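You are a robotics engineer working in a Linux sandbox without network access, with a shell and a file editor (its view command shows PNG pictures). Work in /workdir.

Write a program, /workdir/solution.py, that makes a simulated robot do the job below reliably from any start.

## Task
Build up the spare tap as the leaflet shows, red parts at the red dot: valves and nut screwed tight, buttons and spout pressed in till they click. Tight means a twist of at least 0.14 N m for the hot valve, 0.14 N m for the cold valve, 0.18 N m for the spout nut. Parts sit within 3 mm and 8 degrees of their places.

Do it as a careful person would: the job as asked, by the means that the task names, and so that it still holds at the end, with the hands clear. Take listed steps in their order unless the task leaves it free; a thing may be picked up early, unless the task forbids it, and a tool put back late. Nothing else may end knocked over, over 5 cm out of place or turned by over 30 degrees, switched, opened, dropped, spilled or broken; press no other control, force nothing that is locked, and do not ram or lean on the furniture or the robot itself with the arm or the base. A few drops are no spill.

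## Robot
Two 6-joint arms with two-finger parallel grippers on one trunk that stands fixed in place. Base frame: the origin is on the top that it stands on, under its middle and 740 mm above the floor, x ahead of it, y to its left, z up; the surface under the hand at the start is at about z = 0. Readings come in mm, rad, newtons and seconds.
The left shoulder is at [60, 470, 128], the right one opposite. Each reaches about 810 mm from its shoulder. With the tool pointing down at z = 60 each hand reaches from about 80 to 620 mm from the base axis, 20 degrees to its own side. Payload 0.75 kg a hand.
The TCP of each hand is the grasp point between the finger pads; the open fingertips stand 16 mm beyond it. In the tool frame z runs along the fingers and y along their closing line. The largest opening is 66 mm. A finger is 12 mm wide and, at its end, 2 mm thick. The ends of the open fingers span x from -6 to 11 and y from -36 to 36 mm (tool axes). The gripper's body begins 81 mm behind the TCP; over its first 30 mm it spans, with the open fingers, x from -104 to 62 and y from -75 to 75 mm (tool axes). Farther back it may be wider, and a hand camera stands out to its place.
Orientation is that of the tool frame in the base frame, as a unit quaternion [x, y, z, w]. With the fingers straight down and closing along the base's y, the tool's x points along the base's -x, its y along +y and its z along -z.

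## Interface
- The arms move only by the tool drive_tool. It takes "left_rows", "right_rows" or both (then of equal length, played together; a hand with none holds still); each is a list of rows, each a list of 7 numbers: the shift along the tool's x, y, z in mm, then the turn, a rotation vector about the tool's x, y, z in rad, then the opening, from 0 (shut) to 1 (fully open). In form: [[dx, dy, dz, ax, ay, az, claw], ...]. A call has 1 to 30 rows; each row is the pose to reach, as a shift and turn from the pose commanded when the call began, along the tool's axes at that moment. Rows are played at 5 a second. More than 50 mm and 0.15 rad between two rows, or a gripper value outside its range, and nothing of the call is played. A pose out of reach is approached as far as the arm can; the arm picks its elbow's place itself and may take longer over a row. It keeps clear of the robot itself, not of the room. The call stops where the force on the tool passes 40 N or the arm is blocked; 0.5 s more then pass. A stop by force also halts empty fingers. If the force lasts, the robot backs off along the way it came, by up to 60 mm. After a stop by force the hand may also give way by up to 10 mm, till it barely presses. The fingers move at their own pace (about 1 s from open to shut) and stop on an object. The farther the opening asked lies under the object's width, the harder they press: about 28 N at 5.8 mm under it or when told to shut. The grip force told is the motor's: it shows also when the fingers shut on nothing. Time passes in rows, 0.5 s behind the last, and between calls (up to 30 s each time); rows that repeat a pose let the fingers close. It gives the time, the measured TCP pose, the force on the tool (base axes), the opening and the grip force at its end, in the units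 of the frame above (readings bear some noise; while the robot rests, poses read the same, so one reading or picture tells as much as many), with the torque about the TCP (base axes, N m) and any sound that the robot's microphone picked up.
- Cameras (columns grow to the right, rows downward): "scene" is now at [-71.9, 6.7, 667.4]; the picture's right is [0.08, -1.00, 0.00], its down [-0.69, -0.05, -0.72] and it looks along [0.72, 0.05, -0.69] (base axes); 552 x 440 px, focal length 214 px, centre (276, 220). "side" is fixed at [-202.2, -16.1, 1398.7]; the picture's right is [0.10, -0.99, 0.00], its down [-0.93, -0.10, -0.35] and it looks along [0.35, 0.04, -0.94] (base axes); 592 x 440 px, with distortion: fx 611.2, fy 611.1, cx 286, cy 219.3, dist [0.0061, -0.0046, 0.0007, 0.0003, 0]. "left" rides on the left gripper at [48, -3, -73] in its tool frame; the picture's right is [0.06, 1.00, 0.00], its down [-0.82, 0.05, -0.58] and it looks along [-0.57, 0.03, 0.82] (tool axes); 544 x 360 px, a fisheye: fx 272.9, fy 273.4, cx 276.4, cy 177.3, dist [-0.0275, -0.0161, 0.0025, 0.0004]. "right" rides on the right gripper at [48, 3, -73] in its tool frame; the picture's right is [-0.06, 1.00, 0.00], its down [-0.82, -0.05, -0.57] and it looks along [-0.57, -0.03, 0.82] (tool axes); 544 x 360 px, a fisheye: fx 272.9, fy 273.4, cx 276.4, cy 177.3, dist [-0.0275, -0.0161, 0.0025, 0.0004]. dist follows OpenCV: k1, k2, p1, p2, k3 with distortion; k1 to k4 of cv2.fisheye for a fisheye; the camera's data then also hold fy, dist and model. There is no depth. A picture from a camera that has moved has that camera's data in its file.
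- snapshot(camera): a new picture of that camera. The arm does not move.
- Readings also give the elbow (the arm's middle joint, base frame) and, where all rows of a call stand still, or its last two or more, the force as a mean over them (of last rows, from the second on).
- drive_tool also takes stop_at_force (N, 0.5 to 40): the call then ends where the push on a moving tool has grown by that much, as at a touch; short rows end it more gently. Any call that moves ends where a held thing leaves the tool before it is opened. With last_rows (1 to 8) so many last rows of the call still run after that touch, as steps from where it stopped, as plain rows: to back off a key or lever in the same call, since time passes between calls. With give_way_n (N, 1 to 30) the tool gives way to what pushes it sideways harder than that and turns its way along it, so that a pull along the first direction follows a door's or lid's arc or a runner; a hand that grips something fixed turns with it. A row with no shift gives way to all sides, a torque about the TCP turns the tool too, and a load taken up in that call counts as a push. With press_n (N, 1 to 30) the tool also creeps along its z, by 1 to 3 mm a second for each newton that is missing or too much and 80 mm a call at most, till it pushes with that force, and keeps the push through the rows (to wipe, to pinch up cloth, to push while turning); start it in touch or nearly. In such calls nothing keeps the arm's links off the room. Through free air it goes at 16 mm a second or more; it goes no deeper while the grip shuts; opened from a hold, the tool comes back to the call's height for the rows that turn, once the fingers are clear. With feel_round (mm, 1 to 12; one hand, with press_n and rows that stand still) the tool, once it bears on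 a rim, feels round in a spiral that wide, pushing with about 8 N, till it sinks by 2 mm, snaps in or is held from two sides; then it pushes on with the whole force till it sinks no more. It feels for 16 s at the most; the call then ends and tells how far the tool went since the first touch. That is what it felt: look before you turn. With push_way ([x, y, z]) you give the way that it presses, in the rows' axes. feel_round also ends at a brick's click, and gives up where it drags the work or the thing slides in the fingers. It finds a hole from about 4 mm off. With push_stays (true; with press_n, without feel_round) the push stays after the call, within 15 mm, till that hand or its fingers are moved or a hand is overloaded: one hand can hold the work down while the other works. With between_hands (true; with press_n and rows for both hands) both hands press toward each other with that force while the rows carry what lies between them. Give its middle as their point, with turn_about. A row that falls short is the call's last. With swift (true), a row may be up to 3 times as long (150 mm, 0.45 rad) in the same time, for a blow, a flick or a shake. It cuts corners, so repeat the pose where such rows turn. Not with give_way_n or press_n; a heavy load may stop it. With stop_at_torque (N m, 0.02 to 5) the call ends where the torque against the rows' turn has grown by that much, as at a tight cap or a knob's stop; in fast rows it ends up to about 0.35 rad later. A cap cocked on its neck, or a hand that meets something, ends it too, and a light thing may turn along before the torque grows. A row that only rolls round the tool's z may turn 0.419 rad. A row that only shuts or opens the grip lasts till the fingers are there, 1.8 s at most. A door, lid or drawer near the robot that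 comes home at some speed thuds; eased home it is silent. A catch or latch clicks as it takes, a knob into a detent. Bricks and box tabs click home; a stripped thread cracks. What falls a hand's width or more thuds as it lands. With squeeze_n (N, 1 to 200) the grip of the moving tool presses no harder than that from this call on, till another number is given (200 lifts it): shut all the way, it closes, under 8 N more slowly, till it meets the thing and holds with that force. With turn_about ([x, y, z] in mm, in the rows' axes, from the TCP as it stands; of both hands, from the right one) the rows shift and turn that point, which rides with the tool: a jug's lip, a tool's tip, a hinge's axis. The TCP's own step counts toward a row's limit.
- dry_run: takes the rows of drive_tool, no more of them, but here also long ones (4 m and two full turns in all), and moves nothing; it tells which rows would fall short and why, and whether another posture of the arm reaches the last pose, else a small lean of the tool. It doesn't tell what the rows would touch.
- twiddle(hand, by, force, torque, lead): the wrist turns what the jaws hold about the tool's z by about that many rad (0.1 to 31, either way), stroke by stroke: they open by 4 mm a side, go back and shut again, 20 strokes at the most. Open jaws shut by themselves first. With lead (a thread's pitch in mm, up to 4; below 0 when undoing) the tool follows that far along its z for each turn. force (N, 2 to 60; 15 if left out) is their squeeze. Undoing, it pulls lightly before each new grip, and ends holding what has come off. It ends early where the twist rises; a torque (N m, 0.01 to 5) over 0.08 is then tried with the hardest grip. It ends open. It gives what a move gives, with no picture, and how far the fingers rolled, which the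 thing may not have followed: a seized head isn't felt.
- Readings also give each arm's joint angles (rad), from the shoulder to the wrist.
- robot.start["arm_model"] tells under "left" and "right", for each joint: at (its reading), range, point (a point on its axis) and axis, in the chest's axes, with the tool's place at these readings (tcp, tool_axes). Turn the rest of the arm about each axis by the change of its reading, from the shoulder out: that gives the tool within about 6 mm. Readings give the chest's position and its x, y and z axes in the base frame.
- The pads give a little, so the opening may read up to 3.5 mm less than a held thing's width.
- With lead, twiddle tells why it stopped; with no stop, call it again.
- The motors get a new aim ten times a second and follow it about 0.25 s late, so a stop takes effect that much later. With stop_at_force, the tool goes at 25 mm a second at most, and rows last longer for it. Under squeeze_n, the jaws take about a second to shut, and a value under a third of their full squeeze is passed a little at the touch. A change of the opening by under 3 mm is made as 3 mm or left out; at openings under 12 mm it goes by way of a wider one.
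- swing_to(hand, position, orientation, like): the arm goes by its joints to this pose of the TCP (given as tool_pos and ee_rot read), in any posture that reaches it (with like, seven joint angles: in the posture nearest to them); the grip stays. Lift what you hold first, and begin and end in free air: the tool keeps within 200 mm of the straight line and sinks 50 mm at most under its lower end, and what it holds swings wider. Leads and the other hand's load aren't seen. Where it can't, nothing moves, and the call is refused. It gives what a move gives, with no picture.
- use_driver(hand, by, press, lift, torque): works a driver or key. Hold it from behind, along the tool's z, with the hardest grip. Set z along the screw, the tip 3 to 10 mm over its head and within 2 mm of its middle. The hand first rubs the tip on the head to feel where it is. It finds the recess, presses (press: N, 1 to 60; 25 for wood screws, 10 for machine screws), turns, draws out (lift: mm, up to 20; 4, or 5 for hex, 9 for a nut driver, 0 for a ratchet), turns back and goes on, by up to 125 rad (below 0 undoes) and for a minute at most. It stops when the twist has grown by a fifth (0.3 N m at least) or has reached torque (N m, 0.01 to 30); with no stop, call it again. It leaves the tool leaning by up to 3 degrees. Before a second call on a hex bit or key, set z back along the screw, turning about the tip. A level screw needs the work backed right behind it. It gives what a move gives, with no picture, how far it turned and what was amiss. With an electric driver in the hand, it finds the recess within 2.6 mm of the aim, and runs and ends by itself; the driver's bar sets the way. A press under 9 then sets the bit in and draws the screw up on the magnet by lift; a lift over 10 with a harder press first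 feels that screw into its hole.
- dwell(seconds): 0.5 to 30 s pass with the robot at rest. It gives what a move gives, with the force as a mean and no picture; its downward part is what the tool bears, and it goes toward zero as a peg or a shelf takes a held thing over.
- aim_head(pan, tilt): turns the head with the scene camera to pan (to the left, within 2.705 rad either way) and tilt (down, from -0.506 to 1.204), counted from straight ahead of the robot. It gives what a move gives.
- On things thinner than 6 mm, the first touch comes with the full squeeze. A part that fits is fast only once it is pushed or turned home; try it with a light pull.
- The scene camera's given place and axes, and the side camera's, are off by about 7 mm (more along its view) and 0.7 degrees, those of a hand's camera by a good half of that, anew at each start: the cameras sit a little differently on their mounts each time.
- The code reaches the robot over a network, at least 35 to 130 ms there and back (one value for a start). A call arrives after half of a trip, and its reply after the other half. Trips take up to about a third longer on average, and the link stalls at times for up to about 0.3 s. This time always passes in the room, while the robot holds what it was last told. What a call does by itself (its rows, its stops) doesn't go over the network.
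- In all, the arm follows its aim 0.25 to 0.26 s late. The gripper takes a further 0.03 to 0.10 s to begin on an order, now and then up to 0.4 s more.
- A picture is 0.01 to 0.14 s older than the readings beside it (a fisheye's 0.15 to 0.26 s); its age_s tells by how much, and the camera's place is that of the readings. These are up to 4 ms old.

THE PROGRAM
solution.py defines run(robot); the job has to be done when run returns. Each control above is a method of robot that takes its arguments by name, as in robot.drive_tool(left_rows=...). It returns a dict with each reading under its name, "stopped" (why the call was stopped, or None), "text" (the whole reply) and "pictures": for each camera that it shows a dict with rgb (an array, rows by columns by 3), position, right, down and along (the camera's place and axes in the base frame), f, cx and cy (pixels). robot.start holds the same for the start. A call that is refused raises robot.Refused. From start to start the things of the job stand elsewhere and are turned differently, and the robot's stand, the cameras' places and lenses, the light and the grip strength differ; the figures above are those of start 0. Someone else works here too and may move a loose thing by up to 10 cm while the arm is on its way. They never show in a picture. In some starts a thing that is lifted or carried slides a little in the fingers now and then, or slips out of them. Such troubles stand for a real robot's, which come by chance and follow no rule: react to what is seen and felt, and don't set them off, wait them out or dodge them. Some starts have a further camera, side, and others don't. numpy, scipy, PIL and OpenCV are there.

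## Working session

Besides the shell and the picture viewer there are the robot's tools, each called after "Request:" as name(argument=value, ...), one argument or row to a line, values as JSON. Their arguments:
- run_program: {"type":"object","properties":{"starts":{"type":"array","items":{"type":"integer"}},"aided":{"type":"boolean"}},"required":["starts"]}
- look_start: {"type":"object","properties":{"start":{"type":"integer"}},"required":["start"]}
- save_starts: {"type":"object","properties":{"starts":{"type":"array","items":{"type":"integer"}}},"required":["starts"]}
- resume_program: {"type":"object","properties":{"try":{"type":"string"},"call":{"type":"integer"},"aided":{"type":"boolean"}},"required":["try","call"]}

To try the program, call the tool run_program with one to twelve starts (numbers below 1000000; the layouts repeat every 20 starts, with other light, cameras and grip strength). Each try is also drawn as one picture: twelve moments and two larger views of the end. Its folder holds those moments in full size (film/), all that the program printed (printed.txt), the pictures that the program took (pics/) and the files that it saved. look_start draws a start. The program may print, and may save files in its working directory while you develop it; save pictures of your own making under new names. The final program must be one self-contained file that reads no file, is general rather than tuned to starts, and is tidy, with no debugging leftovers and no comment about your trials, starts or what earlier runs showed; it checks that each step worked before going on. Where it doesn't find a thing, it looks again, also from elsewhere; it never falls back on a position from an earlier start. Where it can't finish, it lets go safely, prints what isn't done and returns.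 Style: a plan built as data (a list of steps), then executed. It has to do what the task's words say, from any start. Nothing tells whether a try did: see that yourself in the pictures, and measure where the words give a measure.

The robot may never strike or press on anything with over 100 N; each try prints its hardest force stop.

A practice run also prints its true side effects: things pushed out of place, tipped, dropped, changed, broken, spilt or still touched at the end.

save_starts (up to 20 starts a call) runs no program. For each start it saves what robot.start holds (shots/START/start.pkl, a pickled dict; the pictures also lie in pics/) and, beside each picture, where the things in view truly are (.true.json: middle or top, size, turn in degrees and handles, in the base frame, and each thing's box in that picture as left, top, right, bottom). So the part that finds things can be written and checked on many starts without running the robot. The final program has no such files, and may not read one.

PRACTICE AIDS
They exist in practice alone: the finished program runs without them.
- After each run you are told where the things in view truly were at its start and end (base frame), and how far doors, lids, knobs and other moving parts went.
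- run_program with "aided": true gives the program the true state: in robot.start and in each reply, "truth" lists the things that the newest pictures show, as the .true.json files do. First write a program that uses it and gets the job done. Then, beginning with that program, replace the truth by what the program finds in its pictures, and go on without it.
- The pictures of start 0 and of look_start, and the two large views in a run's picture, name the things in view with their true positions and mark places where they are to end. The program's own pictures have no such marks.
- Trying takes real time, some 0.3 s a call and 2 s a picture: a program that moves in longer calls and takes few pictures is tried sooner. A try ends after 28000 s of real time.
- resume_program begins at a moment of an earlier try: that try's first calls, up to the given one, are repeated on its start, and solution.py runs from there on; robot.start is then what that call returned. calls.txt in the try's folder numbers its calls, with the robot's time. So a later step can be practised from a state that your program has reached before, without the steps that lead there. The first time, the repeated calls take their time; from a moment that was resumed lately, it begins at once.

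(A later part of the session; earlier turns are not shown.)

```bash
cd /workdir && cmp solution.py dev/final_v5.py && echo same && wc -l solution.py && python3 -m py_compile solution.py && ls && ls -t tries 2>/dev/null | head -20; cat dev/mp.py
```

```text
same
2334 solution.py
__pycache__
dev
pics
runs
shots
solution.py
src
start0
tl.py
v
import sys,cv2,glob,numpy as np
d=glob.glob(f'/workdir/runs/{int(sys.argv[1]):03d}_start{sys.argv[2]}')[0]
ims=[]
for n in sys.argv[3:]:
    f=glob.glob(f'{d}/pics/{int(n):03d}_*.png')[0]; im=cv2.imread(f); g=min(110/np.median(im),2.2); im=np.clip(im*g,0,255).astype('u1')
    cv2.putText(im,f.split('/')[-1],(5,20),0,0.6,(0,255,255),1); ims.append(im)
while len(ims)%3: ims.append(0*ims[0])
cv2.imwrite('/workdir/v/a.png',np.vstack([np.hstack(ims[i:i+3]) for i in range(0,len(ims),3)]))
```

```bash
cd /workdir && ls -t runs | head -14; d=$(ls -d runs/090_start931); ls $d; cat $d/printed.txt | head -80; ls $d/pics | wc -l; ls $d/film
```

```text
090_start931
090_start933
090_start925
090_start919
089_start914
089_start908
089_start910
089_start917
089_start901
089_start912
089_start902
089_start906
088_start832
087_start832
calls.txt
film
film.png
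pics
printed.txt
solution.py
spout nut screwed tight: the left arm stopped: stopped in row 10 (left hand): the held thing left the tool; the commanded pose is now the measured one
spout nut screwed tight: the left arm stopped: stopped in row 10 (left hand): the held thing left the tool; the commanded pose is now the measured one
The tap is built.
404
00_0s.png
01_39s.png
02_113s.png
03_162s.png
04_230s.png
05_328s.png
06_456s.png
07_631s.png
08_864s.png
09_1013s.png
10_1185s.png
11_1313s.png
```

```bash
cd /workdir && grep -n "^def \|^class \|^PLAN\|^    def " solution.py | tail -90; tail -120 solution.py
```

```text
1381:def ground(points):
1385:def laid_down(part, place):
1394:def flipped(part, place):
1398:def fits_near(pictures, part, places, scenery):
1400:    def fit(place, shift, turn):
1414:def leads(pictures, part, seat, things, chance):
1470:def nearness(spot, reach):
1474:def grip_from_above(kind, yaw, hold=None, lean=0.0):
1480:def on_stand(part):
1484:def hold_for(part):
1489:def grounded(part, grips):
1501:def on_bend(angle):
1506:def across_tube(frame, yaw, lean):
1510:def clear_of_spout(tool):
1515:def stem_grips():
1526:def swivel_grips():
1534:def bend_grip(side):
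1539:def carrying_grips(part):
1548:def turning_grips(part):
1561:def opening_for(grip):
1565:def freeing_shifts(part, room, grip):
1567:    def gap(shift):
1570:    def bumping(shift):
1578:def drawing_grips(part, shifts):
1593:class Fitter:
1596:    def __init__(self, robot):
1604:    def room(self, arm=None, but=None):
1607:    def rest(self):
1611:    def gets_to(self, goal):
1623:    def travel(self, goal):
1627:    def use(self, arm):
1632:    def watch(self, part, least=FAIR_MATCH):
1638:    def sees_load(self, part, margin=0.1):
1652:    def watch_load(self, part):
1656:    def spot(self, port, height=0.0, yaw=0.0):
1661:    def hover(self, spot, view, yaws):
1679:    def approach(self, part, yaws, turn=0.0):
1684:    def look_round(self):
1692:    def inspect(self, part, places, port=None):
1711:    def pick_out(self, pictures, parts):
1725:    def survey(self, parts):
1746:    def find_again(self, part, port):
1768:    def best_spot(self, arm, part, port, in_hand):
1778:    def best_grip(self, arm, part, grips, onward=()):
1796:    def reach_for(self, part, choice):
1809:    def straddle(self, part, grip, within):
1821:    def close_on(self, part, grip, within=1.0):
1829:    def take(self, part, choice):
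1832:    def draw_out(self, part, choice):
1839:    def overhang(self, part):
1846:    def turn_aside(self, spout):
1859:    def lift(self, part):
1872:    def choose_hand(self, part, grips, afterwards=None, onward=()):
1881:    def serves(self, arm, port):
1884:    def fetch(self, part, port):
1914:    def free_spot(self, part, port):
1944:    def put_down(self, part, place):
1950:    def let_go(self, part, away):
1959:    def load(self):
1962:    def back_off(self):
1973:    def recover(self, part, port, lost):
1987:    def withdraw(self, after_setback):
1998:    def misfit(self, part, port, height=0.0):
2004:    def sits(self, part, port, height=None, within=3.0):
2009:    def bring(self, part, port):
2022:    def put_in(self, part, port):
2048:    def check(self, part, port, height):
2057:    def lay_in(self, part, port):
2065:    def drop_ring(self, part, port):
2075:    def ring_grip(self, part, yaws):
2079:    def view_ring(self, part, port):
2089:    def centre_ring(self, part, port):
2102:    def lay_ring(self, part, port):
2114:    def free_rolls(self, part, opening):
2124:    def regrip(self, part, port, hold, most):
2137:    def tighten(self, part, port):
2149:    def screw_in(self, part, port):
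2172:    def clicked(self):
2176:    def press(self, point):
2187:    def press_button(self, part, port):
2204:    def yaw_of(self, part):
2207:    def loose_spout(self, port, yaw):
2211:    def view_spout(self, part, port):
2224:    def leave_spout(self, part):
2227:    def swivel(self, part, port, aim):
2246:    def turn_to_front(self, part, port):
2258:    def fit_spout(self, part, port):
2281:PLAN = [
2300:def carry_out(fitter, step, part, port):
2314:def run(robot):
        play = part.doubt = spread([0.5, 0.5, 1.5], [1, 1, 8])
        part.place = self.loose_spout(port, self.yaw_of(part))
        sighting = self.bench.look(self.arm)
        if part.match < FAIR_MATCH:
            places, scenery = [self.loose_spout(port, yaw) for yaw in YAWS], sighting.scenery(part)
            finds = [locate([sighting.picture], part.solids, place, play, scenery) for place in places]
            part.place = max(finds, key=evidence).place
            self.watch(part, FAINT_MATCH + 0.02)

    def leave_spout(self, part):
        self.let_go(part, -45 * unit(self.arm.tool()[:3, 2] * [1, 1, 0]))

    def swivel(self, part, port, aim):
        """Leads the loose spout toward a yaw between the fingers, which then close on it there."""
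        yaw = self.yaw_of(part)
        for goal in (aim, 0.5 * yaw, 0.75 * yaw):
            places = [self.loose_spout(port, angle) for angle in np.linspace(yaw, goal, 16)]
            cost, arm, grip = choice = self.choose_hand(part, swivel_grips(), onward=places[3::3])
            if cost < CRAMPED:
                break
        self.take(part, choice)
        arm.jaws(arm.width + 4)
        arm.move(*[place @ grip.tool for place in places[1:]])
        part.place, part.doubt = places[-1], rough_doubt(part.kind)
        self.bench.look(arm)
        part.place = self.loose_spout(port, goal)
        arm.trim(part.place @ grip.tool, PADS, 0.6, leeway=1.5)
        arm.jaws(0)
        arm.jaws(arm.width + 12)
        self.let_go(part, grip.approach)

    def turn_to_front(self, part, port):
        """Turns the spout while it is loose, since the click makes it fast. Where it lags, the hand aims further."""
        aim = 0
        self.view_spout(part, port)
        for within in np.radians([1.8, 2.1, 2.4, 2.7, 3, 4, 5]):
            self.swivel(part, port, aim)
            self.view_spout(part, port)
            if abs(self.yaw_of(part)) < within:
                return
            aim = np.clip(aim - 0.6 * self.yaw_of(part), -0.05, 0.05)
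        raise Setback("the spout doesn't turn to the front")

    def fit_spout(self, part, port):
        if not self.sits(part, port, within=5):
            self.put_in(part, port)
            self.leave_spout(part)
        self.turn_to_front(part, port)
        part.place = self.loose_spout(port, 0)
        self.take(part, self.choose_hand(part, [bend_grip(1), bend_grip(-1)]))
        upright = self.spot(port, (inverse(self.spot(port)) @ part.place)[2, 3], self.yaw_of(part))
        self.arm.move(upright @ inverse(part.place) @ self.arm.tool(), pace=3)
        part.place = upright
        self.press(apply(inverse(self.arm.tool()), [*upright[:2, 3], self.arm.tool()[2, 3]]))
        self.leave_spout(part)
        if not self.clicked():
            raise Setback("the spout doesn't click")


# ---------------------------------------------------------------------------
# The plan
# ---------------------------------------------------------------------------

HOT, MIDDLE, COLD = 1, 0, -1  # the ports, counted toward the red dot
ATTEMPTS = 7
Step = namedtuple("Step", "text skill kind port colour", defaults=(None,))
PLAN = [
    Step("jumper into the hot port", Fitter.lay_in, "jumper", HOT),
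    Step("jumper into the cold port", Fitter.lay_in, "jumper", COLD),
    Step("washer onto the cold port", Fitter.lay_ring, "washer", COLD),
    Step("washer onto the hot port", Fitter.lay_ring, "washer", HOT),
    Step("hot valve screwed tight", Fitter.screw_in, "valve", HOT, "red"),
    Step("cold valve screwed tight", Fitter.screw_in, "valve", COLD, "blue"),
    Step("seal onto the middle port", Fitter.lay_ring, "seal", MIDDLE),
    Step("spout nut screwed tight", Fitter.screw_in, "nut", MIDDLE),
    Step("shroud over the cold valve", Fitter.lay_in, "shroud", COLD),
    Step("shroud over the hot valve", Fitter.lay_in, "shroud", HOT),
    Step("cross head onto the hot valve", Fitter.lay_in, "head", HOT),
    Step("cross head onto the cold valve", Fitter.lay_in, "head", COLD),
    Step("blue button pressed in", Fitter.press_button, "button", COLD, "blue"),
    Step("red button pressed in", Fitter.press_button, "button", HOT, "red"),
    Step("spout pressed in", Fitter.fit_spout, "spout", MIDDLE),
]


def carry_out(fitter, step, part, port):
    """Tries a step till it has worked."""
    setback = None
    for _ in range(ATTEMPTS):
        try:
            if setback:
                fitter.recover(part, port, isinstance(setback, Lost))
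            return step.skill(fitter, part, port)
        except (Setback, fitter.bench.robot.Refused) as error:
            print(f"{step.text}: {error}")
            setback = error
    raise setback


def run(robot):
    fitter, waiting = None, list(PLAN)
    try:
        fitter = Fitter(robot)
        spare = [Thing(step.kind, colour=step.colour) for step in PLAN]
        hot_port = fitter.survey(spare)
        for step in PLAN:
            port = step.port * hot_port
            part = min((part for part in spare if (part.kind, part.colour) == (step.kind, step.colour)),
                       key=lambda part: abs(part.place[1, 3] - port))
            spare.remove(part)
            carry_out(fitter, step, part, port)
            waiting.remove(step)
    except Exception as error:  # whatever it is, the hand still has to let go
        print(f"Giving up: {error}")
    try:
        if fitter:
            fitter.withdraw(after_setback=bool(waiting))
    except (Setback, robot.Refused) as error:
        print(f"The hands aren't clear: {error}")
    print("Not done: " + "; ".join(step.text for step in waiting) if waiting else "The tap is built.")
```

```bash
cd /workdir && ls runs/090_start931/pics | sed -n 60,150p | tr '\n' ' '; python3 dev/mp.py 90 931 84 90 96 102 108 112 116 120 124
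```

```text
084_right.png 087_right.json 087_right.png 089_right.json 089_right.png 094_right.json 094_right.png 097_right.json 097_right.png 099_right.json 099_right.png 102_right.json 102_right.png 106_right.json 106_right.png 108_right.json 108_right.png 111_right.json 111_right.png 113_right.json 113_right.png 115_right.json 115_right.png 121_right.json 121_right.png 124_right.json 124_right.png 126_right.json 126_right.png 130_left.json 130_left.png 132_left.json 132_left.png 135_left.json 135_left.png 138_left.json 138_left.png 140_left.json 140_left.png 142_left.json 142_left.png 144_left.json 144_left.png 146_left.json 146_left.png 150_left.json 150_left.png 152_left.json 152_left.png 154_left.json 154_left.png 157_left.json 157_left.png 161_left.json 161_left.png 163_left.json 163_left.png 165_left.json 165_left.png 167_left.json 167_left.png 171_left.json 171_left.png 173_left.json 173_left.png 177_left.json 177_left.png 185_left.json 185_left.png 192_left.json 192_left.png 200_left.json 200_left.png 207_left.json 207_left.png 210_left.json 210_left.png 222_left.json 222_left.png 227_right.json 227_right.png 229_right.json 229_right.png 232_right.json 232_right.png 234_right.json 234_right.png 236_right.json 236_right.png 238_right.json 238_right.png Traceback (most recent call last):
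  File "/workdir/dev/mp.py", line 5, in <module>
    f=glob.glob(f'{d}/pics/{int(n):03d}_*.png')[0]; im=cv2.imread(f); g=min(110/np.median(im),2.2); im=np.clip(im*g,0,255).astype('u1')
      ~~~~~~~~~~~~~~~~~~~~~~~~~~~~~~~~~~~~~~~~~^^^
IndexError: list index out of range
```

View /workdir/v/a.png

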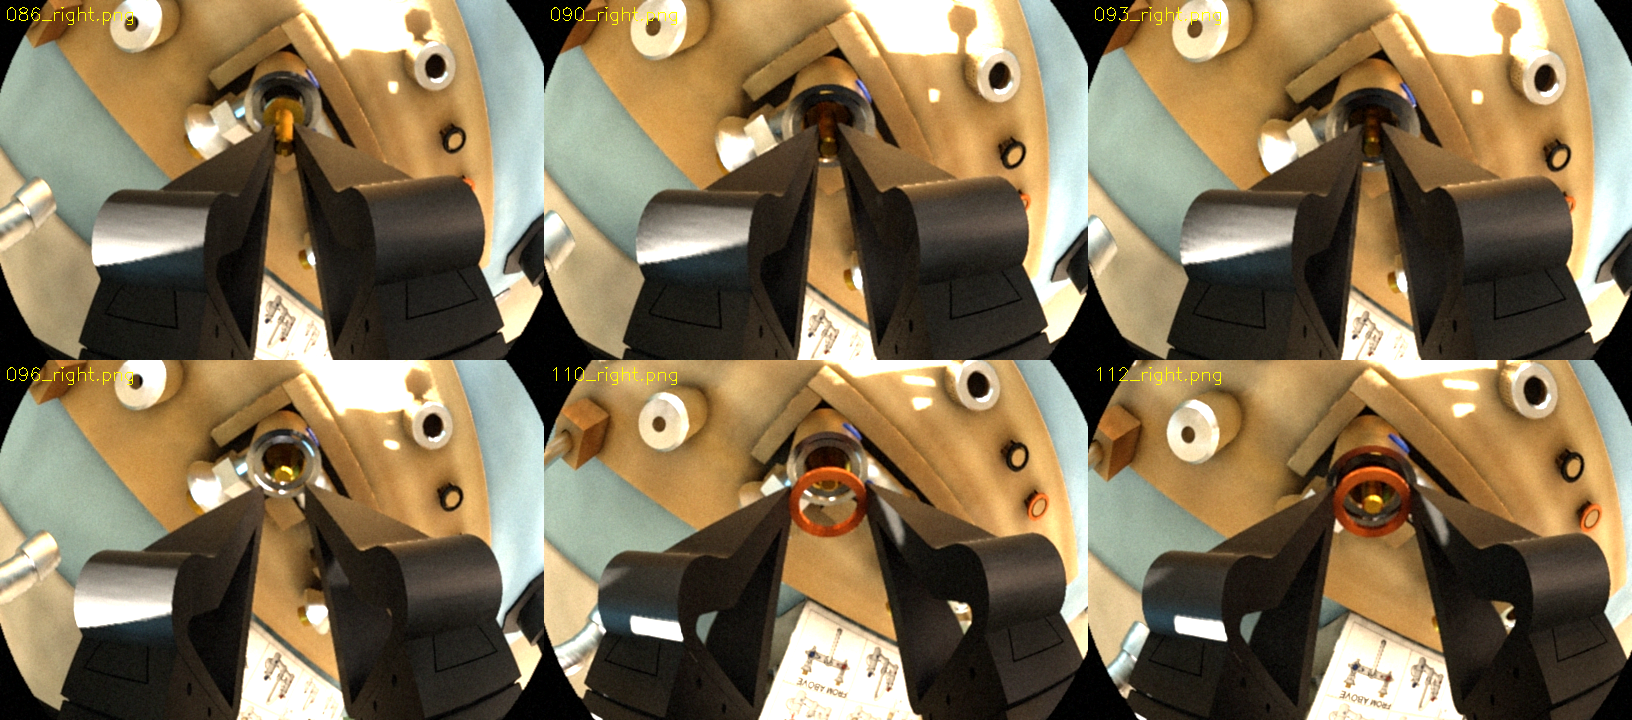

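```bash
cd /workdir && ls runs/090_start931/pics/*.png | xargs -n1 basename | sed -n 70,95p | tr '\n' ' '; N=$(ls runs/090_start931/pics/*_right.png | xargs -n1 basename | cut -c1-3 | awk '$1>240 && $1<300' | head -9 | sed 's/^0*//' | tr '\n' ' '); python3 dev/mp.py 90 931 121 124 126 $N && echo ok
```

```text
227_right.png 229_right.png 232_right.png 234_right.png 236_right.png 238_right.png 242_right.png 246_right.png 256_right.png 263_right.png 271_right.png 280_right.png 283_right.png 293_right.png 298_left.png 300_left.png 304_left.png 306_left.png 308_left.png 310_left.png 312_left.png 316_left.png 319_left.png 321_left.png 323_left.png 325_left.png ok
```

View /workdir/v/a.png

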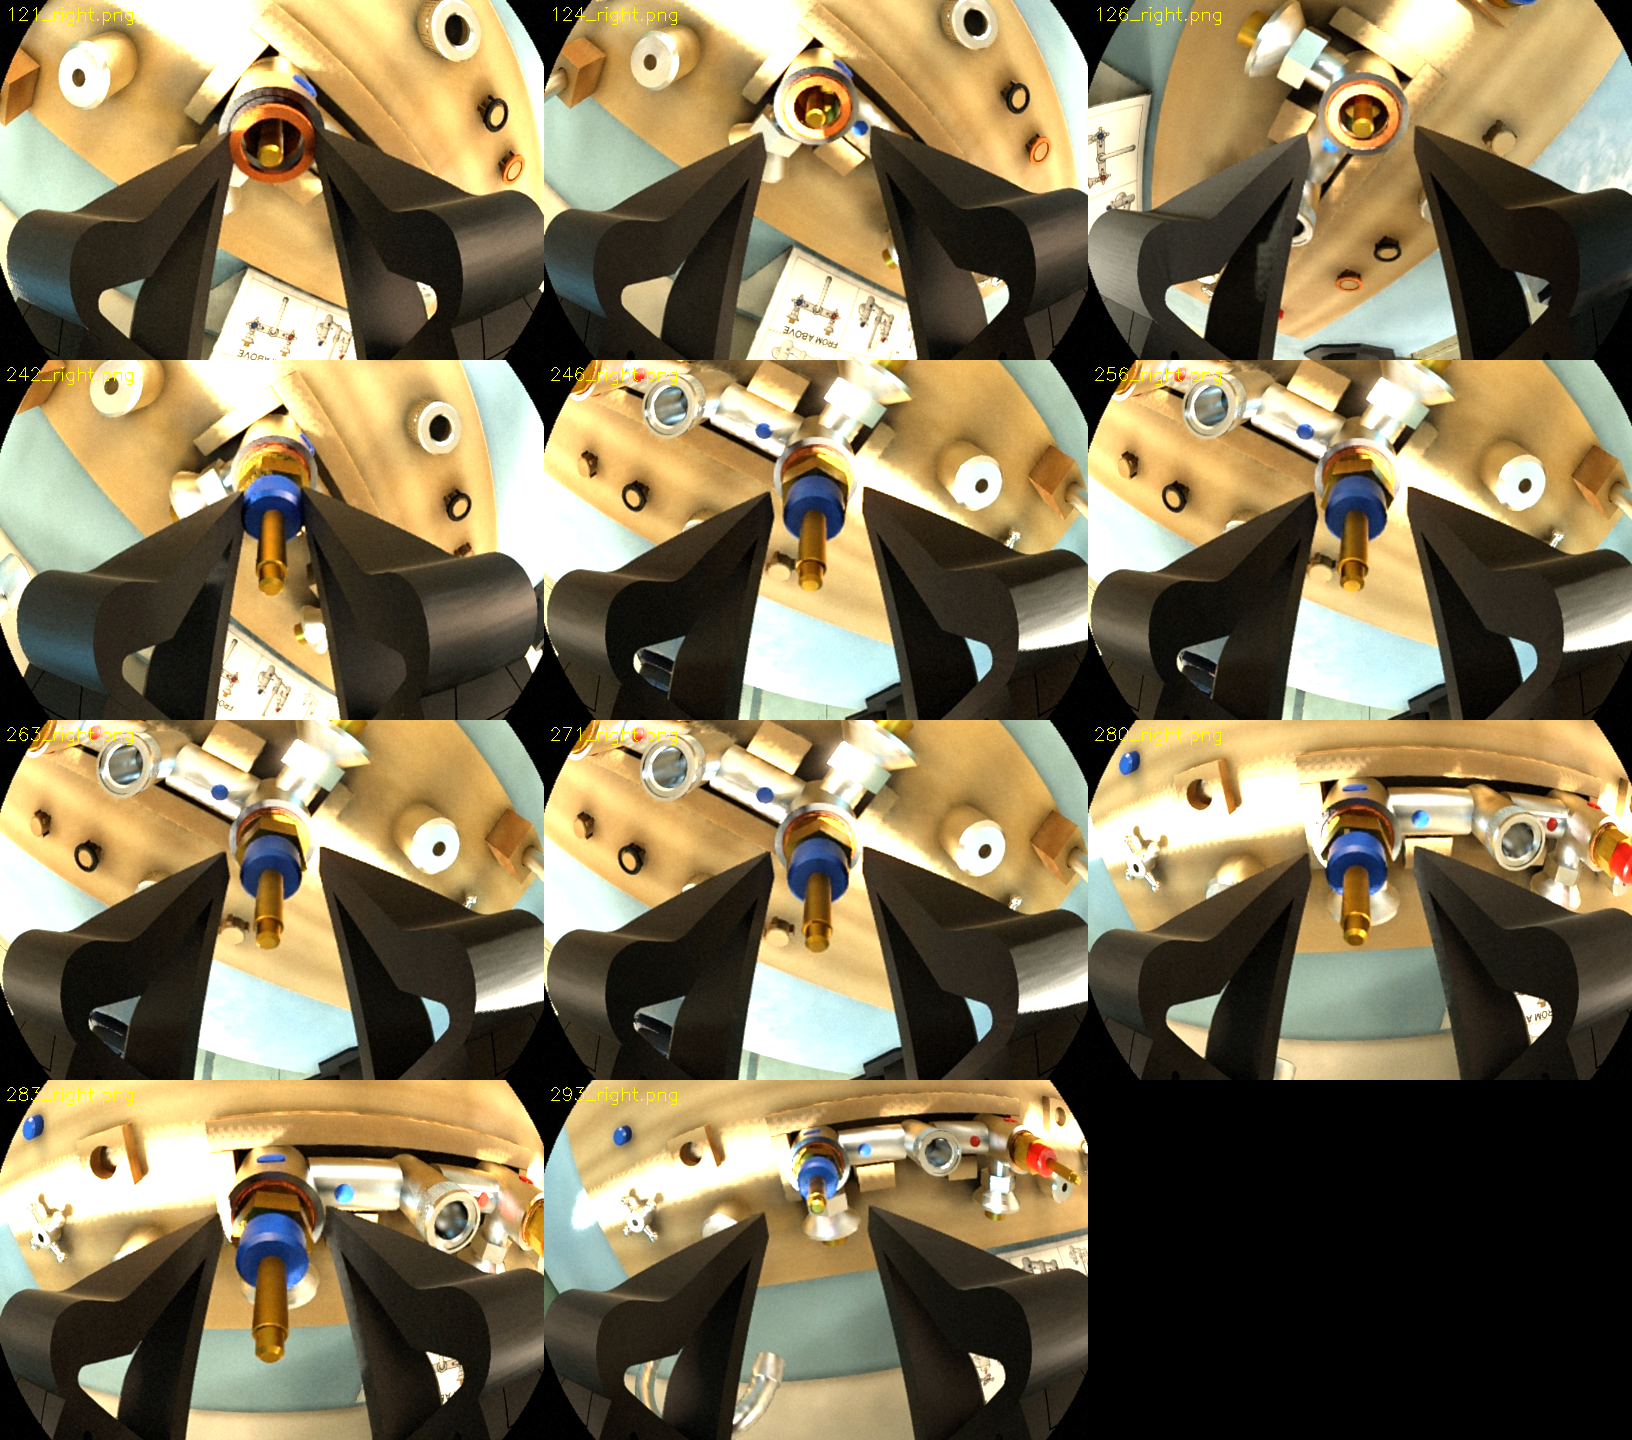

